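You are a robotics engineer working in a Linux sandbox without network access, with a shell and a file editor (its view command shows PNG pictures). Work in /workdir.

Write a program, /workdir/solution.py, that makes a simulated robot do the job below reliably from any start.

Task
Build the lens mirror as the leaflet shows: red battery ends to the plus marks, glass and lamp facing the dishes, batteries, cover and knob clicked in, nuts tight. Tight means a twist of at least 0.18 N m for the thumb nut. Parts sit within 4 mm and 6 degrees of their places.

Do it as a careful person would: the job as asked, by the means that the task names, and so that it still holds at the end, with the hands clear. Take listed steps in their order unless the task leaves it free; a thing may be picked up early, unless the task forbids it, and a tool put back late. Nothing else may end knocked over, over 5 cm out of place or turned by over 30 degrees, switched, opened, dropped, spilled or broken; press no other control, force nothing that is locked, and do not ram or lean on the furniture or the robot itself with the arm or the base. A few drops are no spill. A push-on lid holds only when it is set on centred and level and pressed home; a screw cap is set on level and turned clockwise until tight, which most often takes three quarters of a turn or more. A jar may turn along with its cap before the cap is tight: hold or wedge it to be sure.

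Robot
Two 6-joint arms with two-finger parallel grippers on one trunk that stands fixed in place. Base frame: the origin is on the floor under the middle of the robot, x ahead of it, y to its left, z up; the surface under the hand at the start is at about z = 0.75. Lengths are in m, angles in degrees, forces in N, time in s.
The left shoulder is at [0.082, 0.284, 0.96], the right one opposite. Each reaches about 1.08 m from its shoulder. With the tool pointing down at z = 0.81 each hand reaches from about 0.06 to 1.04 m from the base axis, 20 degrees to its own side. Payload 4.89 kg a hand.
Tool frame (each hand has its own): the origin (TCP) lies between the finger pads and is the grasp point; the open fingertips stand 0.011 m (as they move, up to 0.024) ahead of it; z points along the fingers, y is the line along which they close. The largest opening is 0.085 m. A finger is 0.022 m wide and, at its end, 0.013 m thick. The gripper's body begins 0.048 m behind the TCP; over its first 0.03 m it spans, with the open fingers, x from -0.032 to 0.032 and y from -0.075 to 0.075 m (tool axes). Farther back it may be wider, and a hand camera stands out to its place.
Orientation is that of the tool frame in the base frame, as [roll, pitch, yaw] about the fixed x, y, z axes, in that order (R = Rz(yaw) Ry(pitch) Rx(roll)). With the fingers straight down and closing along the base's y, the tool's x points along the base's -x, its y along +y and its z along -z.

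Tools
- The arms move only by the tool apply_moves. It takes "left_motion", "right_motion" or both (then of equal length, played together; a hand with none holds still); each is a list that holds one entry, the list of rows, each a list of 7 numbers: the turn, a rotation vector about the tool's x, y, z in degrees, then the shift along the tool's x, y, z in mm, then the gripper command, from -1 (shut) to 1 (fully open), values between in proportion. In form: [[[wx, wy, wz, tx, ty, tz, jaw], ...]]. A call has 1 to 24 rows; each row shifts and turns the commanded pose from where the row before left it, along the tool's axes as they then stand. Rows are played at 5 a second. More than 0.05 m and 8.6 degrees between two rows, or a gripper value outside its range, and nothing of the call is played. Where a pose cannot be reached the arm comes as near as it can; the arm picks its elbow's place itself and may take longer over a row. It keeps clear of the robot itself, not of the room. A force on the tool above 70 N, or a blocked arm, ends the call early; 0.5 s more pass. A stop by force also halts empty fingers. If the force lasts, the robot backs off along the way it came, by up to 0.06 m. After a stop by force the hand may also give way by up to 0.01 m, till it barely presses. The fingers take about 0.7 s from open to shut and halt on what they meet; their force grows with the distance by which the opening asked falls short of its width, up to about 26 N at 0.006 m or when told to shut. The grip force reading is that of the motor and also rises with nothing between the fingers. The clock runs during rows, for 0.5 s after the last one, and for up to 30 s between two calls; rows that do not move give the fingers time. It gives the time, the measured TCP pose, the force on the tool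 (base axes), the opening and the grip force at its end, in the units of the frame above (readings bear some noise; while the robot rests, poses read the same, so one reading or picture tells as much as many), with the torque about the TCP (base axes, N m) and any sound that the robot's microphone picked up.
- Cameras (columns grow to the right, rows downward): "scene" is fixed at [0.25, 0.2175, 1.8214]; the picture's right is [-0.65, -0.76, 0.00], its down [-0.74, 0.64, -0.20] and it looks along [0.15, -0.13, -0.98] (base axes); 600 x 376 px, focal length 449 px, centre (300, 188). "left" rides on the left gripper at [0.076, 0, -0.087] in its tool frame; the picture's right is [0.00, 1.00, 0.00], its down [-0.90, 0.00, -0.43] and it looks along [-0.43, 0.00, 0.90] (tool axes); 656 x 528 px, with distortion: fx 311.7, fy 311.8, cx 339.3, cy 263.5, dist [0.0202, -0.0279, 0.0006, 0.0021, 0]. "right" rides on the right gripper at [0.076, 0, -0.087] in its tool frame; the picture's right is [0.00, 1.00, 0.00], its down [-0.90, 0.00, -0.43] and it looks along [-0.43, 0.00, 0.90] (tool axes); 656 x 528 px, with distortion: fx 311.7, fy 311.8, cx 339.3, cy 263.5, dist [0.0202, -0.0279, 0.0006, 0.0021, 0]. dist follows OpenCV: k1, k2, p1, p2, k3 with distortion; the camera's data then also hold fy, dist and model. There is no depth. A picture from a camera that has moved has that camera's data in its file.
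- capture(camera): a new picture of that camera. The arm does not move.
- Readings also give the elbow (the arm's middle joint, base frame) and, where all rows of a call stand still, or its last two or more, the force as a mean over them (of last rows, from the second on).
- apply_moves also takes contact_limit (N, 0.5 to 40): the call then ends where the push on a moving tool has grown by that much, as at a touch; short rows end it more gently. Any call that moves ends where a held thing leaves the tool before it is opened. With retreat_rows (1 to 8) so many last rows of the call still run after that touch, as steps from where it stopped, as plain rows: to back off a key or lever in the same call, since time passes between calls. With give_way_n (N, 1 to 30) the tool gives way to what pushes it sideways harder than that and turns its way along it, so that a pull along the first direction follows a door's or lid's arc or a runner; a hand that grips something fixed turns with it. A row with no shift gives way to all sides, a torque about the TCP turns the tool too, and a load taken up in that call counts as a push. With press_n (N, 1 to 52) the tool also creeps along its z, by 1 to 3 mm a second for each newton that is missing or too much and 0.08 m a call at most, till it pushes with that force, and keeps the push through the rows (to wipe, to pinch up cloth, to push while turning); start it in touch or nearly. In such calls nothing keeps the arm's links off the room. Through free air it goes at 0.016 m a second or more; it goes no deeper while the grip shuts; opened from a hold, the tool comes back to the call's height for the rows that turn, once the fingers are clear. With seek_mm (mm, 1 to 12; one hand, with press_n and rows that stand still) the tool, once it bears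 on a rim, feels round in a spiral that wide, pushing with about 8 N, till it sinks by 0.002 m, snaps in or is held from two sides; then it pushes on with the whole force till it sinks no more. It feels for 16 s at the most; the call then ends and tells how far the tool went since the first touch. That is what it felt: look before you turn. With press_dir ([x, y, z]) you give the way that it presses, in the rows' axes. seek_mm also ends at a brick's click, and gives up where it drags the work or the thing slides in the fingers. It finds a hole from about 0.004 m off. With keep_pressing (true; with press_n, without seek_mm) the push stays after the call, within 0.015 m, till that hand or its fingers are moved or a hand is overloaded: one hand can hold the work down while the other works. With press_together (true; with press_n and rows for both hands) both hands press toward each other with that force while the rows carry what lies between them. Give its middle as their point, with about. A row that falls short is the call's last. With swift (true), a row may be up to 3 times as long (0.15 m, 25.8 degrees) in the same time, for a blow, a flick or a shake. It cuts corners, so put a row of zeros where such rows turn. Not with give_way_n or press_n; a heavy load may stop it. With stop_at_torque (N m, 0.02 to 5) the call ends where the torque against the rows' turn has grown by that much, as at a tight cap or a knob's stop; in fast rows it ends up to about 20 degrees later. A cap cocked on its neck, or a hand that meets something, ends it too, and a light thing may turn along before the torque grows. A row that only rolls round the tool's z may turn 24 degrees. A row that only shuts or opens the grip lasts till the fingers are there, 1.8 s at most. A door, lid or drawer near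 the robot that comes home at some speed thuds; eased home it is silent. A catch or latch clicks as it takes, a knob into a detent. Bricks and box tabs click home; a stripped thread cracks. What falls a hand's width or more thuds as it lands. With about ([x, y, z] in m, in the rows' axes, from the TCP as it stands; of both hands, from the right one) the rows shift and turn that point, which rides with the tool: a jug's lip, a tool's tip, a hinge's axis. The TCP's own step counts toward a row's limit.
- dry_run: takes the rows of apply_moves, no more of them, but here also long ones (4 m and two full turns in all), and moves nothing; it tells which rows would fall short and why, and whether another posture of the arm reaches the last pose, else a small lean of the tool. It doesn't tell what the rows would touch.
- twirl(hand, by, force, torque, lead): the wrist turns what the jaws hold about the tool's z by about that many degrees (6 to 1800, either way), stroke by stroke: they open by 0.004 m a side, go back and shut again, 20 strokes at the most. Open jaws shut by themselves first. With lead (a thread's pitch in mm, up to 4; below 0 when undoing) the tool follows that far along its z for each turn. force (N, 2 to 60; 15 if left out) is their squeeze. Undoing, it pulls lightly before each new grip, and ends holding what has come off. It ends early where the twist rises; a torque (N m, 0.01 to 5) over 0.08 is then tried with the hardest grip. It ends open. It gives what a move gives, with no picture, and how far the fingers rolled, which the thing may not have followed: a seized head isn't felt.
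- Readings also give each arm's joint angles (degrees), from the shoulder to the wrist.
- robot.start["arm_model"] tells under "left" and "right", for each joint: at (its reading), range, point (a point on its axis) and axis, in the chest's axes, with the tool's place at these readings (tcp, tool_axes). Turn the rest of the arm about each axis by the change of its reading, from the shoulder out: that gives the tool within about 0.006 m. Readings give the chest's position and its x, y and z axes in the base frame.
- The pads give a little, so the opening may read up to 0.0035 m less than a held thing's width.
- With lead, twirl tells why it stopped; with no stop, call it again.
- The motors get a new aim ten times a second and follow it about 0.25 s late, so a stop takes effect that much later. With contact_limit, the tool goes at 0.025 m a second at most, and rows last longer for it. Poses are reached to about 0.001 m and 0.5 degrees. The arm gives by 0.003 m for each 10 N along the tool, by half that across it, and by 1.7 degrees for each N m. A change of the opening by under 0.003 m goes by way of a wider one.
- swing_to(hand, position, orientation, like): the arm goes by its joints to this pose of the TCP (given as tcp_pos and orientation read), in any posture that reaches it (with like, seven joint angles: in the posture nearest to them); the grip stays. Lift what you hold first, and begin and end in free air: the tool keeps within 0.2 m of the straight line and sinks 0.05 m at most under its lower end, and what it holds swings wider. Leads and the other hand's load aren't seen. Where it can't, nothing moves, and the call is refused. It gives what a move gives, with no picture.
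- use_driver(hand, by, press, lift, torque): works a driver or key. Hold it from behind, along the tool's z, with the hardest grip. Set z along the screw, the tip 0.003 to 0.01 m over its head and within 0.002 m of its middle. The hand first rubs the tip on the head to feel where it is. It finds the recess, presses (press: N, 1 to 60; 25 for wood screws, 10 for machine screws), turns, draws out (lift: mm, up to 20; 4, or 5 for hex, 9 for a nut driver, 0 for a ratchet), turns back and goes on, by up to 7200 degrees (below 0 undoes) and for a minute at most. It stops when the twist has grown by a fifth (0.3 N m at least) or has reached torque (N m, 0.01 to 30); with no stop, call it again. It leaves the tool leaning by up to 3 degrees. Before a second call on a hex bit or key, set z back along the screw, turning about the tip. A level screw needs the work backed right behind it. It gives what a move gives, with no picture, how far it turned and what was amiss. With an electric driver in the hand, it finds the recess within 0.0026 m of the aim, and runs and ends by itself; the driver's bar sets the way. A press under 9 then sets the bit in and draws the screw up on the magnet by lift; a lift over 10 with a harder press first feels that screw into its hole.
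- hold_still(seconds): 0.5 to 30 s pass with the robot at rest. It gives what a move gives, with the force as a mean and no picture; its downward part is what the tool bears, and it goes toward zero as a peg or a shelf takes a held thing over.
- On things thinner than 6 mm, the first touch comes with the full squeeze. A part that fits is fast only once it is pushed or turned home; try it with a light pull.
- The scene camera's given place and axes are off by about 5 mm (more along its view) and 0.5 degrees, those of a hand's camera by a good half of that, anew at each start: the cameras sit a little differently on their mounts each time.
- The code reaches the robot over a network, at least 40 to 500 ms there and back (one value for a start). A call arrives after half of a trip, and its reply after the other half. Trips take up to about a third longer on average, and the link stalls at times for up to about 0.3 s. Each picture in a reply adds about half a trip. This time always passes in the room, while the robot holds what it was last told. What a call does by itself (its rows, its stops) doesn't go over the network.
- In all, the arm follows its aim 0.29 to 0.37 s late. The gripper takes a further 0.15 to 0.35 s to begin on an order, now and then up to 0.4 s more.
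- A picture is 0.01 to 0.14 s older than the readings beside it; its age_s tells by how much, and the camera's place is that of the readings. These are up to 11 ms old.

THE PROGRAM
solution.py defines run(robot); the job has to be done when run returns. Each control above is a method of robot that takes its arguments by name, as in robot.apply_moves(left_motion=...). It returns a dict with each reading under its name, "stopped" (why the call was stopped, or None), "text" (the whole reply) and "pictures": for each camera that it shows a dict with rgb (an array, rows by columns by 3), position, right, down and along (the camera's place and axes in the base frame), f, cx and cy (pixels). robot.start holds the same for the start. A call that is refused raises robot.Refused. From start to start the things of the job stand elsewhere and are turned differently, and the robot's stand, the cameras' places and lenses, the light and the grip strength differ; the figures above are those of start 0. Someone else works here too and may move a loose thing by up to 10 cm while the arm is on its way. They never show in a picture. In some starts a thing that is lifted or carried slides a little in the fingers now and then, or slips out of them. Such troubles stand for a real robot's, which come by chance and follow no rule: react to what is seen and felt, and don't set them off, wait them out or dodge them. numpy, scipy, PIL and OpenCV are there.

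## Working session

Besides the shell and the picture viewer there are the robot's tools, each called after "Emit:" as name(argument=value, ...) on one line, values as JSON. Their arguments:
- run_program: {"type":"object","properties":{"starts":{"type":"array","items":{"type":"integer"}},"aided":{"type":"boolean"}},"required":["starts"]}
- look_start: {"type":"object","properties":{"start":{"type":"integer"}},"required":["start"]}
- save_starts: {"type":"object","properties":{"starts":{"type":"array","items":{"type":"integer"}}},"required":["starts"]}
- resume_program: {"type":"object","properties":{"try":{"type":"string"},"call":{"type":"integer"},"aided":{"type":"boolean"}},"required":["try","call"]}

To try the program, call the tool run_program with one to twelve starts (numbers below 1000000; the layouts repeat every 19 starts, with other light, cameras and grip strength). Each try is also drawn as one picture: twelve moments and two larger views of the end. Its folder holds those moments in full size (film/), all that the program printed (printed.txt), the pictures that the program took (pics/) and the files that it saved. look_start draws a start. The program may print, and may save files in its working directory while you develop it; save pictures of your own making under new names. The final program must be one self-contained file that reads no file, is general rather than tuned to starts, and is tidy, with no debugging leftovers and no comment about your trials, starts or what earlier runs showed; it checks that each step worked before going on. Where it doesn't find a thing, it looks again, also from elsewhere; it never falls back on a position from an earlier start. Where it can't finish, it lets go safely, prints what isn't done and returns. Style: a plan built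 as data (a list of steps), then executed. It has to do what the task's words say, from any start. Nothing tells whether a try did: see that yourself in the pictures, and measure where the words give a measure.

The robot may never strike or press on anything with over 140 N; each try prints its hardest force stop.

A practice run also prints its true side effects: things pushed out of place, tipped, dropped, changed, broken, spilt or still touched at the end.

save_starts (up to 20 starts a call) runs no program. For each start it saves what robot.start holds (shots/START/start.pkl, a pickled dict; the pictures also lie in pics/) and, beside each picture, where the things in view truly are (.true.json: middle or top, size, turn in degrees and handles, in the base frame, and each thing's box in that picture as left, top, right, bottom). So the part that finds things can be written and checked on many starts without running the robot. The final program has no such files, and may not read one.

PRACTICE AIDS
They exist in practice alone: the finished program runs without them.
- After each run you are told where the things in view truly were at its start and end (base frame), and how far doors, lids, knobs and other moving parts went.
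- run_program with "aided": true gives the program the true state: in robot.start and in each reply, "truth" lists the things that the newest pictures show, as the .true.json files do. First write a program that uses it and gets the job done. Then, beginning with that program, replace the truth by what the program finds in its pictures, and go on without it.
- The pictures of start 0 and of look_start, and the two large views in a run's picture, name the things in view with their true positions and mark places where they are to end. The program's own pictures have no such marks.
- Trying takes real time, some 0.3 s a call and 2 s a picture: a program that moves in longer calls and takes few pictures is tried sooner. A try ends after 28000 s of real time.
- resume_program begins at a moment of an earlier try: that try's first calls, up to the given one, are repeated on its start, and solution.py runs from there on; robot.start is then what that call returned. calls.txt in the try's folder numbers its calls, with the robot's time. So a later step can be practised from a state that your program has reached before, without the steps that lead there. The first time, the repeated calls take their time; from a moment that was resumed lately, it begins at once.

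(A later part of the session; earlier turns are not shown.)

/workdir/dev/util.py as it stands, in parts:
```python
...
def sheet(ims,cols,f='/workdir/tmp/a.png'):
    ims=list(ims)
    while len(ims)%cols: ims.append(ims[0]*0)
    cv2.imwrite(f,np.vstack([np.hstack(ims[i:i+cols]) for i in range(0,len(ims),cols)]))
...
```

```bash
cd /workdir; cat src/f_bench.py
```

```text
# ---------------------------------------------------------------------------------------------------------------
# What stands where, and where the hands have room
# ---------------------------------------------------------------------------------------------------------------

COMFORT = 12 * MM
APPROACH = 45 * MM
NUDGE = 30 * MM
NO_LOAD = np.zeros((0, 3))


@dataclass(eq=False)
class Part:
    kind: Kind
    pose: np.ndarray
    built: bool = False

    def solids(self):
        return self.kind.solids(self.pose)

    def middle(self):
        corners = self.kind.corners(self.pose)
        return (corners.min(0) + corners.max(0)) / 2

    def touches(self, solids, margin):
        points = carry(self.pose, self.kind.skin)
        return len(clearances(points, np.zeros(len(points)), solids, margin)) > 0

    def overlaps(self, other):
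        points = carry(self.pose, 0.7 * self.kind.skin + 0.3 * self.kind.skin.mean(0))
        return any((solid.clearance(points) < 0).any() for solid in other.solids())


@dataclass
class Grasp:
    """How an arm takes a part: `hold` is the tool's pose in the part's frame, `opening` that on the way down."""
    arm: Arm
    part: Part
    grip: Grip
    hold: np.ndarray
    opening: float

    @property
    def let_go(self):
        """The opening that frees the part."""
        return (self.grip.width + 5) * MM

    @property
    def load(self):
        """Points on the held part, in the tool frame."""
        return carry(inverse(self.hold), self.part.kind.skin)

    @property
    def leeway(self):
        """The room to leave under a tall part, which may slide far down before it is out of the fingers."""
        overlap = self.part.kind.corners()[:, 2].max() - carry(self.hold, tip_reach(self.grip.width * MM) * UP)[2]
        return np.clip(overlap - 12 * MM, 0.0, 25 * MM)

    @property
    def low_load(self):
        """The load, slid down by the leeway."""
        return carry(inverse(raised(self.hold, self.leeway)), self.part.kind.skin)

    def firm(self):
        """Whether the shut fingers stand as far apart as they do on the part."""
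        return -3.5 * MM < self.arm.gap - self.grip.width * MM < 2.5 * MM


def cheapest_first(options):
    """Sorts pairs of (costs, option) by the sum of the costs, working these out only as far as it has to.

    An option with an infinite cost is left out.
    """
    heap = [(0.0, index, iter(costs), option) for index, (costs, option) in enumerate(options)]
    while heap:
        total, index, costs, option = heapq.heappop(heap)
        cost = next(costs, None)
        if cost is None:
            yield option
        elif np.isfinite(cost):
            heapq.heappush(heap, (total + cost, index, costs, option))


class Bench:
    """The parts and whatever else is in the way, in the foot's frame.

    astray: for each kind of which a part has been lost from sight, that part as it was last.
    seats: for the kind that is being built in, the seats that are still empty.
    failures: the hands and poses with which a part could not be taken.
    """

    def __init__(self):
        self.parts, self.leaflet, self.failures = [], [], []
        self.astray, self.seats = {}, {}

    def loose(self, kind):
        return [part for part in self.parts if part.kind.proper is kind and not part.built]

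    def lose(self, part):
        self.parts.remove(part)
        self.astray[part.kind.proper] = part

    def places(self, kind, but=None):
        """The empty racks of a kind; if such a part is astray, also where it stood and the empty seats near there."""
        places, lost = list(kind.racks), self.astray.get(kind)
        if lost:
            places += [seat for seat in self.seats.get(kind, ()) if np.linalg.norm((seat - lost.pose)[:2, 3]) < 60 * MM]
            places += [lost.pose] if lost.kind.racks else []
        taken = [part.pose for part in self.parts if part.kind is kind and part is not but]
        return [pose for pose in places if all(distance(pose, other) > 10 * MM for other in taken)]

    def blockers(self, but=None):
        """What may hide a part from a camera, the foot aside."""
        others = [solid for part in self.parts if part is not but for solid in part.solids()]
        return BOARD_FITTINGS + self.leaflet + others

    def obstacles(self, but=None):
        """All that a hand has to keep clear of, with the places where a part that is astray may stand.

        Beside the parts stand other people's things, which it stays above.
        """
        maybe = [solid for kind in self.astray for pose in self.places(kind) for solid in kind.solids(pose)]
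        sides = []
        for side in (1, -1):
            edge = max([445] + [side * part.middle()[1] / MM + 70 for part in self.parts])
            sides += [box(-250, 400, side * (edge - 25), side * 900, -40, -22),
                      box(-250, 400, side * edge, side * 900, -40, 100)]
        return self.blockers(but) + FOOT_SOLIDS + [TABLE, BOARD, KNOB_SHAFT] + maybe + sides

    @staticmethod
    def gaps(arm, tool, joints, opening, obstacles, load=NO_LOAD):
        """How near the hand, its load (points in the tool frame) and the forearm come to the obstacles."""
        points, radii = hand_balls(round(opening, 3))
        forearm = carry(arm.frame, arm.links.forearm(joints))
        points, radii = carry(tool, np.r_[points, load]), np.r_[radii, np.zeros(len(load))]
        return np.r_[clearances(points, radii, obstacles, COMFORT),
                     clearances(forearm, np.full(len(forearm), LINK_RADIUS), obstacles, COMFORT)]

    def burden(self, arm, tool, opening, obstacles, load=NO_LOAD):
        """How cramped, far out or far round a pose is for an arm; infinite if it is out of reach or has no room."""
        joints = arm.joints_for(tool)
        gaps = self.gaps(arm, tool, joints, opening, obstacles, load) if joints is not None else np.zeros(1)
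        if (gaps < 1 * MM).any():
            return np.inf
        failures = sum(side == arm.side and distance(tool, failed) < 0.06 and apart(tool, failed) < 25
                       for side, failed in self.failures)
        stretch = max((60 - joints[2]) / 25, (joints[2] - 145) / 15, 0) ** 2
        return (4 * (1 - gaps / COMFORT) ** 3).sum() + stretch + abs(joints[-1] - arm.joints[-1]) / 400 + 3 * failures

    def grasps(self, arms, parts, seats=()):
        """The ways to take one of some parts, the best first: such that it can be set into one of the seats, if any."""
        obstacles = {part: self.obstacles(part) for part in parts}
        known = {}

        def burden(grasp, tool, opening):
            key = grasp.arm, grasp.part, opening, (np.round(tool, 4) + 0.0).tobytes()
            if key not in known:
                known[key] = self.burden(grasp.arm, tool, opening, obstacles[grasp.part])
            return known[key]

        def costs(grasp, awkwardness):
            yield awkwardness + max(-5 * grasp.arm.outward * grasp.part.middle()[1], 0.0)
            for height, weight in ((0.0, 1.0), (APPROACH / 2, 0.1), (APPROACH, 0.1)):
                yield weight * burden(grasp, grasp.part.pose @ raised(grasp.hold, height), grasp.opening)
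            if seats:
                yield min(burden(grasp, seat @ grasp.hold, grasp.let_go) for seat in seats)

        options = [(Grasp(arm, part, grip, hold, (grip.width + spare) * MM), awkwardness + narrowness)
                   for part in parts for grip, hold, awkwardness in holds(part.kind) if grip.builds or not seats
                   for arm in arms for spare, narrowness in ((12, 0.0), (6, 1.0))]
        return cheapest_first((costs(*option), option[0]) for option in options)

    def good_seats(self, grasp, seats, release=0.0):
        """Those of some seats over which the fingers can let go of the held part, the best first."""
        obstacles = self.obstacles(grasp.part)
        burdens = [self.burden(grasp.arm, raised(seat, release) @ grasp.hold, grasp.let_go, obstacles)
                   for seat in seats]
        return cheapest_first(([burden], seat) for burden, seat in zip(burdens, seats))

    def room(self, part, pose):
        """How much room a part at a pose and the hand over it would have; it counts less far from the middle."""
        points = np.r_[carry(pose, part.kind.skin[::3]), [pose[:3, 3] + 0.09 * UP]]
        gaps = clearances(points, np.r_[np.zeros(len(points) - 1), 0.06], self.blockers(part) + FOOT_SOLIDS, 0.03)
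        return gaps.min(initial=0.03) - 0.05 * abs(pose[0, 3])

    def free_spots(self, part, righting=False):
        """The poses in which a part can be set down, as it lies or righted: in a rack, or where there is most room.

        A fallen post does not go into a rack, as nobody knows yet on which side its groove is.
        """
        kind, stance = part.kind.righted if righting else (part.kind, np.eye(4))
        spins = SPINS[::3] if kind.proper.twins is SPINS else EITHER_WAY
        if part.kind.racks:
            return [rack @ spin for rack in self.places(kind, but=part) for spin in spins]
        spots = [place(x, y, 0, yaw) @ raised(stance, BOARD_TOP - kind.corners()[:, 2].min())
                 for x in range(-80, 101, 20) for y in range(-280, 281, 20) for yaw in (0, 90)]
        others = self.blockers(part) + FOOT_SOLIDS
        spots = [spot for spot in spots if (ground(part.kind.corners(spot)) == BOARD_TOP).all()
                 and distance(spot, part.pose) > 30 * MM and not Part(part.kind, spot).touches(others, 4 * MM)]
        spots.sort(key=lambda spot: 0.04 * distance(spot, part.pose) - self.room(part, spot))
        return [at(spot[:3, 3], spin @ spot) for spot in spots[:30:3] for spin in spins]

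    def handy_spots(self, arms, part):
        """The free spots for a held part; for one that has fallen over, those from which it could then be righted."""
        spots = self.free_spots(part)
        if not part.kind.righted:
            return spots
        aims, rest = self.free_spots(part, righting=True)[::3], copy.copy(self)
        rest.parts = [other for other in self.parts if other is not part]
        handy = (spot for spot in spots if any(rest.grasps(arms, [Part(part.kind, spot)], aims)))
        return list(itertools.islice(handy, 10)) or spots

    def pushes(self, part):
        """The ways to push a part just under its top: (the fingertips' place behind it, x ahead; how little it helps).

        A long part that is pushed off its middle swings about its other end. One that stands on edge falls over.
        """
        skin = carry(part.pose, part.kind.skin)
        for way, share, depth in itertools.product(SPINS[::2], (0, 0.3, -0.3), (6 * MM, 3 * MM)):
            local = carry(inverse(way), skin)
            side = share * np.ptp(local[:, 1])
            ahead = local[np.abs(local[:, 1] - local[:, 1].mean() - side) < 15 * MM]
            height = ahead[:, 2].max() - depth
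            tips = way @ shift(ahead[ahead[:, 2] > height, 0].min() - 17 * MM, local[:, 1].mean() + side, height)
            pivot = tips @ shift(y=-2 * side)
            move = turned(-UP * NUDGE / (2 * side)) if abs(side) > 25 * MM else shift(NUDGE)
            after = pivot @ move @ inverse(pivot) @ part.pose
            jams = Part(part.kind, after).touches(self.blockers(part) + FOOT_SOLIDS, -4 * MM)
            topples = abs(way[:3, 0] @ part.pose[:3, 2])
            yield tips, 15 + 5 * jams + abs(share) - 200 * depth - 150 * self.room(part, after) - 6 * topples

    def nudges(self, arms, part):
        """The ways to push a part to where it has more room, the best first: (arm, first pose, last pose)."""
        obstacles, options = self.obstacles(part), []

        def costs(arm, tools, cost):
            yield cost - 2 * arm.outward * part.middle()[1]
            yield from (self.burden(arm, tool, 0.0, obstacles) for tool in tools)

        for (tips, cost), spin, lean, arm in itertools.product(self.pushes(part), SPINS[::6], (0, 30, -30), arms):
            tool = spin @ turn('y', lean) @ POINTING_DOWN @ shift(np.sign(lean) * 11 * MM, 0, -tip_reach(0.0))
            tools = tips @ tool, tips @ shift(NUDGE) @ tool
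            options.append((costs(arm, tools, cost + abs(lean) / 30), (arm, *tools)))
        return cheapest_first(options)

    def hoists(self, grasp, goal):
        """The poses near a high goal in which the held part is still low over the bench, the best first."""
        obstacles, load = self.obstacles(grasp.part), grasp.low_load
        low = raised(goal, 13 * MM - carry(goal, load)[:, 2].min())

        def costs(tool):
            yield 20 * distance(tool, low) + 3 * distance(tool, grasp.arm.pose) + 10 * max(low[0, 3] - tool[0, 3], 0)
            yield 5 * self.burden(grasp.arm, tool, grasp.grip.width * MM, obstacles, load)

        tools = [shift(*reach * spin[:2, 0]) @ low for reach in np.arange(0.06, 0.2, 0.02) for spin in SPINS[::2]]
        return cheapest_first((costs(tool), tool) for tool in tools)

    def routes(self, arm, goal, grasp=None):
        """The clear ways to a goal (up, across and down) as the poses of their rows, the lowest first.

        A held part is carried round tall things where it can be, so that it would not fall far.
        """
        start = arm.pose
        obstacles = self.obstacles(grasp and grasp.part)
        load, low_load = (grasp.load, grasp.low_load) if grasp else (NO_LOAD, NO_LOAD)
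        gap = grasp.grip.width * MM if grasp else arm.opening

        def passes(tools, joints, held, margin):
            """The joint angles at the last of some poses; None if one of them is out of reach or cramped."""
            for tool in tools:
                joints = arm.joints_for(tool, joints)
                if joints is None or (self.gaps(arm, tool, joints, gap, obstacles, held) < margin).any():
                    return None
            return joints

        lowest = np.r_[low_load, [[0, 0, tip_reach(gap)]]]
        hanging = max(-carry(at(0.0, tool), lowest)[:, 2].min() for tool in (start, goal))
        floor = max(min(start[2, 3], goal[2, 3]), hanging + (12 if grasp else 35) * MM)
        turning = heading(goal @ inverse(start))
        tilt = apart(turn('z', turning) @ start, goal)
        aside = np.cross(UP, unit((goal - start)[:3, 3] * (1, 1, 0)))
        bends = [width * MM * aside for width in ((0, 50, -50, 100, -100, 150, -150) if grasp else (0,))]
        for height in floor + np.arange(0, 0.36, 0.02):
            first, last = (raised(tool, max(height - tool[2, 3], 0.0)) for tool in (start, goal))
            for spin, bend in itertools.product((turning, turning - np.copysign(360, turning)), bends):
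                count = int(max((distance(first, last) + np.linalg.norm(bend)) / (15 * MM), (abs(spin) + tilt) / 8)) + 2
                joints = passes(sweep(first, last, np.linspace(0, 1, count), spin, bend), arm.joints, low_load, 9 * MM)
                down = sweep(last, goal, np.linspace(0, 1, int(distance(last, goal) / (20 * MM)) + 1, endpoint=False))
                if joints is not None and passes(down, joints, load, 0.0) is not None:
                    yield eased(start, first) + eased(first, last, spin, bend) + eased(last, goal)
                    break

    def viewpoints(self, arm, points, others, avoid):
        """The poses from which an arm's camera sees some points past others from a new side, the best first."""
        obstacles = self.obstacles()
        middle = (points.min(0) + points.max(0)) / 2
        near = 0.17 + 0.7 * np.linalg.norm(np.ptp(points, axis=0))

        def costs(camera, awkwardness):
            angles = [angle_between(camera[:3, 2], view.pose[:3, 2]) for view in avoid]
            yield awkwardness + 5 * sum(max(0.0, 1 - angle / 35) for angle in angles)
            yield 5 * np.any([solid.hides(camera[:3, 3], points) for solid in others + [TABLE]], 0).mean()
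            yield 5 * self.burden(arm, raised(camera @ inverse(arm.mount), -10 * MM), WIDEST, obstacles)

        options = []
        for yaw, pitch, extra in itertools.product(range(0, 360, 30), (0, 20), (0.0, 0.06, 0.12)):
            camera = turn('z', yaw) @ turn('y', pitch) @ POINTING_DOWN @ arm.mount
            camera = at(middle - (near + extra) * camera[:3, 2], camera)
            options.append((costs(camera, 8 * extra + pitch / 60), camera @ inverse(arm.mount)))
        return cheapest_first(options)
```

```bash
cd /workdir; ls runs/022_start71/pics | tr '\n' ' '; echo; ls runs/022_start75/pics | tr '\n' ' '; echo; grep -n -i "capture\|left the tool" runs/022_start71/calls.txt | tail -50 | cut -c1-200; cat runs/022_start71/pics/$(ls runs/022_start71/pics | grep json | tail -1)
```

```text
000_left.json 000_left.png 000_right.json 000_right.png 000_scene.json 000_scene.png 008_right.json 008_right.png 014_left.json 014_left.png 018_left.json 018_left.png 022_left.json 022_left.png 025_left.json 025_left.png 029_left.json 029_left.png 033_left.json 033_left.png 036_left.json 036_left.png 043_right.json 043_right.png 047_right.json 047_right.png 050_right.json 050_right.png 054_right.json 054_right.png 057_right.json 057_right.png 061_right.json 061_right.png 064_right.json 064_right.png 069_right.json 069_right.png 078_left.json 078_left.png 096_left.json 096_left.png 103_left.json 103_left.png 128_left.json 128_left.png 132_left.json 132_left.png 137_left.json 137_left.png 156_left.json 156_left.png 159_left.json 159_left.png 163_left.json 163_left.png 168_left.json 168_left.png 185_left.json 185_left.png 191_left.json 191_left.png 213_left.json 213_left.png 216_left.json 216_left.png 221_left.json 221_left.png 243_right.json 243_right.png 246_right.json 246_right.png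 250_right.json 250_right.png 256_right.json 256_right.png 272_right.json 272_right.png 278_right.json 278_right.png 297_right.json 297_right.png 301_right.json 301_right.png 308_left.json 308_left.png 323_left.json 323_left.png 327_left.json 327_left.png 338_left.json 338_left.png 341_left.json 341_left.png 347_right.json 347_right.png 362_right.json 362_right.png 368_right.json 368_right.png 382_right.json 382_right.png 385_right.json 385_right.png 390_right.json 390_right.png 404_right.json 404_right.png 408_right.json 408_right.png 414_right.json 414_right.png 425_right.json 425_right.png 428_right.json 428_right.png 433_right.json 433_right.png 447_right.json 447_right.png 453_right.json 453_right.png 463_right.json 463_right.png 466_right.json 466_right.png 470_right.json 470_right.png 485_right.json 485_right.png 491_right.json 491_right.png 503_right.json 503_right.png 506_right.json 506_right.png 513_left.json 513_left.png 528_left.json 528_left.png 533_left.json 533_left.png 547_left.json 547_left.png 550_left.json 550_left.png 554_left.json 554_left.png 568_left.json 568_left.png 574_left.json 574_left.png 588_left.json 588_left.png 591_left.json 591_left.png 597_right.json 597_right.png 614_right.json 614_right.png 619_right.json 619_right.png 624_right.json 624_right.png 639_right.json 639_right.png 642_right.json 642_right.png 646_right.json 646_right.png 665_right.json 665_right.png 669_right.json 669_right.png 672_right.json 672_right.png 676_right.json 676_right.png 694_right.json 694_right.png 700_right.json 700_right.png 714_right.json 714_right.png 717_right.json 717_right.png 724_left.json 724_left.png 741_left.json 741_left.png 747_left.json 747_left.png 770_left.json 770_left.png 779_left.json 779_left.png 787_left.json 787_left.png 794_left.json 794_left.png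 802_left.json 802_left.png 819_left.json 819_left.png 822_left.json 822_left.png 826_left.json 826_left.png 847_left.json 847_left.png 850_left.json 850_left.png 853_left.json 853_left.png 858_left.json 858_left.png 873_left.json 873_left.png 878_left.json 878_left.png 882_left.json 882_left.png 903_left.json 903_left.png 912_left.json 912_left.png 919_left.json 919_left.png 927_left.json 927_left.png 935_left.json 935_left.png 953_left.json 953_left.png 956_left.json 956_left.png 959_left.json 959_left.png 962_left.json 962_left.png 
000_left.json 000_left.png 000_right.json 000_right.png 000_scene.json 000_scene.png 008_right.json 008_right.png 014_left.json 014_left.png 018_left.json 018_left.png 022_left.json 022_left.png 025_left.json 025_left.png 029_left.json 029_left.png 032_left.json 032_left.png 036_left.json 036_left.png 039_left.json 039_left.png 046_right.json 046_right.png 049_right.json 049_right.png 053_right.json 053_right.png 056_right.json 056_right.png 060_right.json 060_right.png 063_right.json 063_right.png 067_right.json 067_right.png 072_right.json 072_right.png 080_left.json 080_left.png 096_left.json 096_left.png 1014_left.json 1014_left.png 1017_left.json 1017_left.png 1020_left.json 1020_left.png 1023_left.json 1023_left.png 103_left.json 103_left.png 127_left.json 127_left.png 131_left.json 131_left.png 136_left.json 136_left.png 153_left.json 153_left.png 158_left.json 158_left.png 181_left.json 181_left.png 184_left.json 184_left.png 190_left.json 190_left.png 194_left.json 194_left.png 198_left.json 198_left.png 201_left.json 201_left.png 206_left.json 206_left.png 221_left.json 221_left.png 227_left.json 227_left.png 239_left.json 239_left.png 243_left.json 243_left.png 249_right.json 249_right.png 264_right.json 264_right.png 271_right.json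 271_right.png 291_right.json 291_right.png 294_right.json 294_right.png 302_left.json 302_left.png 317_left.json 317_left.png 323_left.json 323_left.png 335_left.json 335_left.png 339_left.json 339_left.png 345_right.json 345_right.png 357_right.json 357_right.png 363_right.json 363_right.png 376_right.json 376_right.png 388_right.json 388_right.png 391_right.json 391_right.png 398_left.json 398_left.png 412_left.json 412_left.png 419_left.json 419_left.png 432_left.json 432_left.png 435_left.json 435_left.png 440_left.json 440_left.png 454_left.json 454_left.png 460_left.json 460_left.png 474_left.json 474_left.png 477_left.json 477_left.png 481_left.json 481_left.png 497_left.json 497_left.png 503_left.json 503_left.png 517_left.json 517_left.png 531_left.json 531_left.png 534_left.json 534_left.png 539_left.json 539_left.png 553_left.json 553_left.png 559_left.json 559_left.png 573_left.json 573_left.png 578_left.json 578_left.png 592_left.json 592_left.png 595_left.json 595_left.png 602_right.json 602_right.png 606_right.json 606_right.png 609_right.json 609_right.png 612_right.json 612_right.png 616_right.json 616_right.png 633_right.json 633_right.png 640_right.json 640_right.png 649_right.json 649_right.png 664_right.json 664_right.png 667_right.json 667_right.png 676_left.json 676_left.png 693_left.json 693_left.png 696_left.json 696_left.png 706_left.json 706_left.png 718_left.json 718_left.png 729_left.json 729_left.png 734_left.json 734_left.png 741_left.json 741_left.png 747_left.json 747_left.png 756_left.json 756_left.png 760_left.json 760_left.png 766_right.json 766_right.png 782_right.json 782_right.png 788_right.json 788_right.png 803_right.json 803_right.png 806_right.json 806_right.png 813_left.json 813_left.png 829_left.json 829_left.png 835_left.json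 835_left.png 859_left.json 859_left.png 868_left.json 868_left.png 875_left.json 875_left.png 883_left.json 883_left.png 891_left.json 891_left.png 907_left.json 907_left.png 910_left.json 910_left.png 914_left.json 914_left.png 930_left.json 930_left.png 937_left.json 937_left.png 960_left.json 960_left.png 969_left.json 969_left.png 976_left.json 976_left.png 983_left.json 983_left.png 991_left.json 991_left.png 
485:485 963.5 s capture
498:498 986.0 s capture
501:501 991.2 s capture
505:505 999.2 s capture
518:518 1019.5 s capture
524:524 1029.2 s capture
538:538 1055.1 s capture
541:541 1060.3 s capture
547:547 1072.9 s capture
563:563 1105.1 s capture
568:568 1113.3 s capture
573:573 1120.0 s capture
587:587 1150.1 s capture
590:590 1155.2 s capture
594:594 1164.3 s capture
613:613 1192.8 s capture
616:616 1197.9 s capture
619:619 1202.9 s capture
623:623 1219.3 s capture
640:640 1257.2 s capture
646:646 1265.1 s capture
660:660 1288.7 s capture
663:663 1293.8 s capture
670:670 1314.9 s capture
686:686 1348.6 s capture
692:692 1356.5 s capture
715:715 1391.2 s capture
723:723 1444.3 s capture
730:730 1501.7 s capture
737:737 1559.0 s capture
745:745 1580.5 s capture
761:761 1605.3 s capture
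764:764 1610.5 s capture
768:768 1622.7 s capture
789:789 1653.2 s capture
792:792 1659.6 s capture
795:795 1664.6 s capture
799:799 1680.1 s capture
814:814 1711.1 s capture
819:819 1717.7 s capture
823:823 1722.8 s capture
844:844 1754.7 s capture
852:852 1824.6 s capture
859:859 1883.4 s capture
866:866 1942.9 s capture
874:874 1966.5 s capture
892:892 1990.8 s capture
895:895 1996.0 s capture
898:898 1999.3 s capture
901:901 2004.5 s capture
{"position": [0.3893, -0.0418, 1.1978], "right": [0.507, 0.862, -0.0039], "down": [0.7773, -0.4552, 0.4344], "along": [0.3726, -0.2233, -0.9007], "f": 311.7, "cx": 339.3, "cy": 263.5, "fy": 311.8, "dist": [0.0202, -0.0279, 0.0006, 0.0021, 0], "model": "radial", "age_s": 0.128}
```

```bash
cd /workdir; cat dev/state.py dev/trace.py dev/build.py dev/ed.py; cat src/e_arm.py
```

```text
"""Restores the program's state from a traced run."""
from util import *
KINDS={k.name:k for k in KIT}; KINDS.update({'post!':FALLEN_POST,'nut!':NUT_ON_RIM,'nut!!':NUT_ON_HEAD})
class R:
    Refused=KeyError
    def __init__(s,n): s.start=pickle.load(open(f'/workdir/shots/{n%19}/start.pkl','rb'))
def view(run,n):
    f=f'/workdir/runs/{run}/v{n:03d}'; d=pickle.load(open(f+'.pkl','rb'))
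    v=View({**d['picture'],'rgb':cv2.imread(f+'.png')[:,:,::-1]},d['mount'],d['gap']).place(d['frame'],d['error']); v.name=f'v{n:03d}'; v.d=d
    return v
def last(run): return max(int(f[-7:-4]) for f in glob.glob(f'/workdir/runs/{run}/v*.pkl'))
def restore(run,n=None):
    n=n or last(run); b=Builder(R(int(run.split('start')[1])),PLAN)
    for i in range(1,n+1):
        d=pickle.load(open(f'/workdir/runs/{run}/v{i:03d}.pkl','rb'))
        a=[a for a in b.arms if a.side==d['side']][0]; a.frame,a.camera_error=d['frame'],d['error']
    for a in b.arms:
        if abs(a.frame[0,3]-d['frame'][0,3])>0.003: a.frame=d['frame']
    b.bench.parts=[Part(KINDS[k],p,bl) for k,p,bl in d['parts']]; b.bench.leaflet=[Solid(*l) for l in d['leaflets']]
    return b


# ===== development trace (not part of the final program) =====
import pickle as _pk, time as _time, traceback as _tb
_LOG = open('trace.txt', 'w'); _N = {'pic': 0, 'call': 0, 'clock': 0, 'step': 'start'}; _B = {}
_NAMES = {'battery': 'battery', 'cover': 'battery cover', 'knob': 'dimmer knob', 'blue dish': 'lens dish', 'green dish': 'lens dish',
          'post': 'grooved post', 'mirror': 'round mirror', 'lamp bar': 'lamp bar', 'nut': 'thumb nut'}
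def _log(*a):
    print(f"[{_N['call']} {_N['clock']:.0f}]", *a, file=_LOG); _LOG.flush()
def _kn(k): return k.name + '!' * bool(k.righted) + '!' * (k is NUT_ON_HEAD)
def _show(p):
    return f"{np.round(p[:3,3]*1e3,1).tolist()} {np.round(Rotation.from_matrix(p[:3,:3]).as_euler('xyz',degrees=True),1).tolist()}".replace(', ', ',')
def _true(part):
    T = _N.get('truth') or []; f = _N.get('foot')
    c = part.kind.corners(); m = carry(part.pose, (c.min(0) + c.max(0)) / 2)
    T = [t for t in T if t['name'] == _NAMES[part.kind.name]]
    if not T or f is None: return ''
    t = min(T, key=lambda t: np.linalg.norm(np.array(t['centre']) - f - m))
    return f"est-true {np.round((m - np.array(t['centre']) + f) * 1e3, 1).tolist()} tilt {t['tilt']} yaw {t['yaw']}"
class _Proxy:
    def __init__(s, r): s.r = r; s.start = r.start; s.Refused = r.Refused
    def __getattr__(s, name):
        def call(**kw):
            _N['call'] += 1
            r = getattr(s.r, name)(**kw)
            if r.get('truth'):
                _N['truth'] = r['truth']
                for t in r['truth']:
                    if t['name'] == 'mirror foot' and 'foot' not in _N: _N['foot'] = np.array(t['centre']) + [0.0004, 0.0004, 0.0085]
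            if name == 'capture':
                _N['pic'] += 1; _N['reply'] = r; return r
            if name == 'dry_run':
                if 'fall short' in r['text']: _log('   DRY', r['text'][:160])
                return r
            _N['clock'] = r.get('clock', 0)
            side = kw.get('hand') or [k for k in kw if k.endswith('_motion')][0][:-7]
            keep = [l.replace("the force on the tool changed by as much as was asked; the commanded pose now lies on the row's line, as far along as the tool got", 'TOUCH')[:170]
                    for l in r['text'].split('\n') if not l.startswith(('left_', 'right_', 'chest', 'clock')) and 'joints allow' not in l]
            opts = {k: v for k, v in kw.items() if not k.endswith('_motion') and k != 'press_dir'}
            arm = [a for a in _B['b'].arms if a.side == side][0]
            z = carry(arm.frame, np.array(r[side + '_tcp_pos']) + arm.offset)
            _log('   .', side[0], name[:5], len(kw.get(side + '_motion', [[]])[0]), opts or '', np.round(z * 1e3, 1).tolist(), r[side + '_orientation'], 'f', r[side + '_ft_force'], 'tz', r[side + '_ft_torque'][2], *(['top', round(_N.pop('top'))] if 'top' in _N else []), 'gap', r[side + '_finger_gap'], keep or '')
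            if name == 'twirl' and 'keys' not in _N: _N['keys'] = 1; _log({k: v for k, v in r.items() if not k.startswith(('left_', 'right_', 'chest', 'text', 'truth'))})
            return r
        return call
def _wrap(cls, name, after=None, before=None):
    f = getattr(cls, name)
    def g(self, *a, **k):
        if before: before(self, *a, **k)
        t = _time.process_time(); r = f(self, *a, **k)
        if after: after(self, r, _time.process_time() - t, *a, **k)
        return r
    setattr(cls, name, g)
def _captured(arm, view, dt):
    b = _B['b']; n = f"v{_N['pic']:03d}"; view.name = n
    g = b.grasp
    _pk.dump(dict(picture={k: v for k, v in _N['reply']['pictures'][arm.side].items() if k != 'rgb'}, side=arm.side, gap=arm.gap, mount=arm.mount, frame=arm.frame, error=arm.camera_error, step=_N['step'],
                  truth=_N['reply'].get('truth'), foot=_N.get('foot'), parts=[(_kn(p.kind), p.pose, p.built) for p in b.bench.parts], leaflets=[(l.corners, l.faces) for l in b.bench.leaflet],
                  held=g and (b.bench.parts.index(g.part), g.hold)), open(n + '.pkl', 'wb'))
    cv2.imwrite(n + '.png', view.pixels[:, :, ::-1]); _log('   pic', n, arm.side, 'drift', round(distance(view.tool, arm.pose) * 1e3, 2))
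_wrap(Arm, 'capture', _captured)
_wrap(Builder, '__init__', before=lambda b, r, p: _B.update(b=b))
_wrap(Builder, 'carry_out', before=lambda b, s: (_N.update(step=s.name), _log('STEP', s.name)))
_wrap(Builder, 'get_bearings', lambda b, r, dt: [_log('CAL', a.side, _show(inverse(a.frame)), _show(a.camera_error)) for a in b.arms] + [_log('LEAF', [(np.round(l.low, 3).tolist(), np.round(l.high, 3).tolist()) for l in b.bench.leaflet])])
_wrap(Builder, 'take_stock', lambda b, r, dt, v: [_log('STOCK', round(dt), len(b.bench.parts))] + [_log('    ', _kn(p.kind), _show(p.pose), _true(p)) for p in b.bench.parts if not p.built])
_wrap(Builder, 'approach', lambda b, r, dt, k, s: _log(' GRASP', r[0].arm.side, r[1], 'part', _show(r[0].part.pose), 'hold', _show(r[0].hold), r[0].opening, round(dt, 1)))
_wrap(Builder, 'refit', lambda b, r, dt, p, v, d, *a, **k: (len(a) > 2 or np.abs(k.get('guess', np.eye(4)) - np.eye(4)).max() > 0) or _log('  FIT', p.kind.name, [x.name for x in v], d[0], r.seen.tolist(), r.matched.tolist(), round(r.share, 2), _show(r.pose), 'moved', _show(at((r.pose - p.pose)[:3, 3], r.pose @ inverse(p.pose))), _true(Part(p.kind, r.pose))))
_wrap(Builder, 'fit_held', lambda b, r, dt, p, v: _log('  HELD', round(r.share, 2), r.seen, _show(r.pose), round(dt, 1), _true(Part(p.kind, r.pose))))
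_wrap(Builder, 'measure_hold', lambda b, r, dt: _log('  HOLD', 'slid', round(r * 1e3, 1), _show(b.grasp.hold), 'frame', _show(inverse(b.grasp.arm.frame))))
_wrap(Arm, 'wring', lambda a, r, dt, *x: _log(' WRUNG', round(r, 3)))
_wrap(Builder, 'find_for', lambda b, r, dt, k: _log(' placed', [s.name for s in b.placed if s.kind is k]))
_wrap(Builder, 'review', before=lambda b: _log('STEP review'))
_wrap(Builder, 'pick_up', lambda b, r, dt, g: _log(' LIFTED', g.part.kind.name))
_wrap(Builder, 'height_over', lambda b, r, dt, s: _log('  height', round(r * 1e3, 2)))
_wrap(Builder, 'recover', before=lambda b: 'NoneType: None' in _tb.format_exc() or _log('TROUBLE', _tb.format_exc().strip().split('\n')[-1]))
def _glide(arm, poses, *a, **k):
    g = _B['b'].grasp
    if g and len(poses) > 6: _N['top'] = max(g.part.kind.corners(p @ inverse(g.hold))[:, 2].min() for p in poses) * 1e3
_wrap(Arm, 'glide', before=_glide)
_run = run
def run(robot):
    try: _run(_Proxy(robot))
    except BaseException:
        _log(_tb.format_exc()); raise
    finally: _log('END', 'pics', _N['pic'], 'cpu', round(_time.process_time()))
import glob,sys
src=''.join(open(f).read() for f in sorted(glob.glob('/workdir/src/*.py')))
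open('/workdir/dev/lib.py','w').write(src)
if len(sys.argv)>1:
    open('/workdir/solution.py','w').write(src.rstrip('\n')+'\n'+''.join(open(f).read() for f in sys.argv[1:] if f!='final'))
def sub(f,a,b,n=1):
    p='/workdir/src/'+f; s=open(p).read(); assert s.count(a)>=1,(f,a); open(p,'w').write(s.replace(a,b) if n==0 else s.replace(a,b,n))
def between(f,a,b,new):
    """Replaces from the start of a up to (not including) b."""
    p='/workdir/src/'+f; s=open(p).read(); i=s.index(a); j=s.index(b,i+1) if b else len(s); open(p,'w').write(s[:i]+new+s[j:])
# ---------------------------------------------------------------------------------------------------------------
# The arms
# ---------------------------------------------------------------------------------------------------------------

MOST_ROWS = 24


class Trouble(Exception):
    """Something did not go as it should; the step has to be begun anew."""


class Missing(Trouble):
    """A part is nowhere to be found."""


class OutOfReach(Trouble):
    """An arm could not follow its rows."""


def eased(start, goal, spin=None, bend=0.0):
    """The rows' poses for a move through free air (see sweep) that eases in and out."""
    spin = heading(goal @ inverse(start)) if spin is None else spin
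    way = np.hypot(distance(start, goal), 4 * np.linalg.norm(bend))
    length = max(way / (45 * MM), (abs(spin) + apart(turn('z', spin) @ start, goal)) / 8)
    count = int(np.ceil(length - 0.002)) + (2 if length > 0.25 else 0)
    paces = np.minimum(np.minimum(np.arange(count) + 1, count - np.arange(count)), 3)
    return sweep(start, goal, np.cumsum(paces) / paces.sum(), spin, bend)


class Links:
    """An arm's chain of joints, from the robot's own model of it. Poses are in the base frame."""

    def __init__(self, start, side):
        model = start['arm_model'][side]
        self.live = np.ptp(model['range'], axis=1) > 0
        self.rest, self.limits, self.points, self.axes = (np.array(model[key], float)[self.live]
                                                          for key in ('at', 'range', 'point', 'axis'))
        self.chest = with_axes(start['chest position'], start['chest axes'])
        self.tool = with_axes(model['tcp'], model['tool_axes'])

    def chain(self, joints):
        """The tool's pose, and each joint's point and axis."""
        pose, points, axes = self.chest, [], []
        for point, axis, angle in zip(self.points, self.axes, np.radians(joints - self.rest)):
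            points.append(carry(pose, point))
            axes.append(pose[:3, :3] @ axis)
            spin = turned(axis * angle)
            pose = pose @ at(point - spin[:3, :3] @ point, spin)
        return pose @ self.tool, np.array(points), np.array(axes)

    def solve(self, goal, joints, anyhow=True):
        """The joint angles for a pose, near the given ones; None where it is out of reach.

        anyhow: whether it is a goal that the arm may get to by any way. A goal keeps further from the joints' ends
        than a pose on the way, so that there is always a way back from it.
        """
        low, high = (self.limits + np.array([1, -1]) * (5 if anyhow else 3)).T
        for _ in range(16):
            tool, points, axes = self.chain(joints)
            error = np.r_[(goal - tool)[:3, 3], turn_vector(goal @ inverse(tool))]
            if np.abs(error).max() < 2 * MM:
                if anyhow:
                    joints = np.r_[joints[:-1], (joints[-1] + 180) % 360 - 180]
                return joints if ((joints > low) & (joints < high)).all() else None
            slopes = np.c_[np.cross(axes, tool[:3, 3] - points), axes]
            step = np.degrees(np.linalg.solve(slopes @ slopes.T + 1e-4 * np.eye(6), slopes @ error))
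            joints = joints + step / max(1.0, np.abs(step[:-1]).max() / 25)
        return None

    def forearm(self, joints):
        """Points along the forearm and the wrist."""
        tool, points, _ = self.chain(joints)
        line = np.vstack([points[2:5], carry(tool, np.array([0, 0, -0.24]))])
        return np.vstack([np.linspace(a, b, 5) for a, b in zip(line, line[1:])])


class Arm:
    """An arm with its hand and camera. Its poses are in the foot's frame, as far as that is known."""

    def __init__(self, robot, side):
        self.robot, self.side = robot, side
        self.outward = 1 if side == 'left' else -1
        self.links = Links(robot.start, side)
        self.frame, self.camera_error = np.eye(4), np.eye(4)
        self.offset, self.shots = np.zeros(3), []
        self.sounds = ''
        self.read(robot.start)
        self.opening = WIDEST
        self.mount = inverse(self.pose) @ camera_pose(robot.start['pictures'][side])

    @property
    def pose(self):
        return self.frame @ self.reading

    @property
    def home(self):
        """Where the hand waits, out of the other one's way."""
        return self.frame @ shift(0.42, 0.56 * self.outward, 1.1) @ POINTING_DOWN

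    def read(self, reply):
        angles = Rotation.from_euler('xyz', reply[f'{self.side}_orientation'], degrees=True)
        self.reading = at(reply[f'{self.side}_tcp_pos'] + self.offset, turned(angles.as_rotvec()))
        self.joints = np.array(reply[f'{self.side}_joint angles'], float)[self.links.live]
        self.gap, self.torque = reply[f'{self.side}_finger_gap'], np.array(reply[f'{self.side}_ft_torque'])
        self.sounds += ''.join(line for line in reply['text'].splitlines() if line.startswith('heard'))
        return reply

    def joints_for(self, pose, joints=None):
        """The joint angles for a pose: on the way from the given ones, or else by any way."""
        return self.links.solve(inverse(self.frame) @ pose, self.joints if joints is None else joints, joints is None)

    def ask(self, control, **arguments):
        try:
            return getattr(self.robot, control)(**arguments)
        except self.robot.Refused as refusal:
            raise Trouble(f'{control} was refused: {refusal}') from refusal

    def capture(self):
        view = View(self.ask('capture', camera=self.side)['pictures'][self.side], self.mount, self.gap)
        self.shots.append((self.reading, view.tool))
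        return view.place(self.frame, self.camera_error)

    def align(self):
        """Makes the pose readings agree with the camera's places, by an offset of the readings and one of the mount."""
        slopes = np.vstack([np.c_[reading[:3, :3], np.eye(3)] for reading, _ in self.shots] + [0.1 * np.eye(6)])
        misses = np.concatenate([(tool - reading)[:3, 3] for reading, tool in self.shots] + [np.zeros(6)])
        on_tool, self.offset = np.linalg.lstsq(slopes, misses, rcond=None)[0].reshape(2, 3)
        self.mount, self.reading = shift(*on_tool) @ self.mount, shift(*self.offset) @ self.reading

    def motion(self, start, poses):
        """The argument that takes the tool from a start through some poses, a row for each."""
        jaw = float(np.clip(2 * self.opening / WIDEST - 1, -1, 1))
        changes = [inverse(a) @ b for a, b in zip([start] + poses, poses)]
        rows = [[*np.degrees(turn_vector(change)).tolist(), *(change[:3, 3] / MM).tolist(), jaw] for change in changes]
        return {f'{self.side}_motion': [rows]}

    def can_follow(self, poses):
        """Asks the robot whether the tool could go through some poses."""
        picks = np.unique(np.linspace(0, len(poses) - 1, MOST_ROWS).round().astype(int))
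        reply = self.ask('dry_run', **self.motion(self.pose, [poses[pick] for pick in picks]))
        return 'fall short' not in reply['text']

    def play(self, poses, **options):
        """Takes the tool through some poses. Returns why it was stopped or fell short, or None."""
        start = self.pose
        for first in range(0, len(poses), MOST_ROWS):
            batch = poses[first:first + MOST_ROWS]
            reply = self.read(self.ask('apply_moves', **self.motion(start, batch), **options))
            if 'out of reach' in reply['text']:
                raise OutOfReach(f'the {self.side} hand did not reach its aim')
            if reply['stopped']:
                return reply['stopped']
            start = batch[-1]
        return None

    def glide(self, poses, rest=0):
        """Goes through free air, and then rests for some rows."""
        stopped = self.play(poses + (poses[-1:] or [self.pose]) * rest)
        if stopped:
            raise Trouble(f'the {self.side} hand was stopped on its way ({stopped})')

    def go_to(self, goal, rest=0):
        self.glide(eased(self.pose, goal), rest)

    def settle(self, goal):
        """Goes to a goal close by, and corrects until it stands there well."""
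        self.go_to(goal, rest=2)
        for _ in range(3):
            if distance(self.pose, goal) < 0.4 * MM and apart(self.pose, goal) < 0.3:
                break
            self.glide(sweep(self.pose, goal, [0.65]), rest=2)

    def feel(self, goal, force, pace):
        """Goes straight towards a goal, by `pace` a row. Returns whether a touch, or the arm's reach, stopped it."""
        count = int(np.ceil(max(distance(self.pose, goal) / pace, apart(self.pose, goal) / 3))) + 1
        with contextlib.suppress(OutOfReach):
            return bool(self.play(sweep(self.pose, goal, np.arange(1, count + 1) / count), contact_limit=force))
        return True

    def lower(self, depth, force, pace):
        return self.feel(raised(self.pose, -depth), force, pace)

    def press(self, force, **options):
        """Pushes straight down with a force."""
        self.play([self.pose] * 6, press_n=force, press_dir=(-self.pose[2, :3]).tolist(), **options)

    def rise(self, height):
        """Goes straight up. Returns whether something held it back."""
        return self.feel(raised(self.pose, height), 12, 5 * MM)

    def twirl(self, degrees, pitch, torque):
        """Turns a nut clockwise, stroke by stroke. Returns how far the fingers rolled, and why they stopped."""
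        reply = self.read(self.ask('twirl', hand=self.side, by=degrees, lead=pitch / MM, torque=torque))
        self.opening = self.gap
        return reply['fingers rolled'], reply['stopped']

    def wring(self, degrees, torque):
        """Turns the hand clockwise, a little at a time, until it feels a twist. Returns the greatest twist it felt."""
        readings, most = [0.0], 0.0
        for _ in range(degrees // 3):
            self.glide([self.pose @ turn('z', 3)], rest=2)
            readings.append(self.torque[2])
            most = max(most, np.mean(readings[-2:]))
            if most >= torque:
                break
        return most

    def set_opening(self, opening):
        if opening != self.opening:
            self.opening = opening
            self.play([self.pose])
```

```bash
cd /workdir; cat > dev/sheet.py <<'E'
import sys,cv2,numpy as np,glob
run=sys.argv[1]; ids=sys.argv[2:]
ims=[]
for i in ids:
    f=glob.glob(f'/workdir/runs/{run}/pics/{int(i):03d}_*.png')[0]; im=cv2.imread(f); cv2.putText(im,f.split('/')[-1],(8,24),0,0.7,(0,0,255),2); ims.append(im)
n=3
while len(ims)%n: ims.append(ims[0]*0)
cv2.imwrite('/workdir/tmp/sheet.png',np.vstack([np.hstack(ims[i:i+n]) for i in range(0,len(ims),n)]))
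E
python dev/sheet.py 022_start75 602 606 609 612 616 633 640 664 667; cp tmp/sheet.png tmp/s75.png; python dev/sheet.py 022_start71 646 665 669 672 676 694 700 714 717; cp tmp/sheet.png tmp/s71.png
```

```text
(no output)
```

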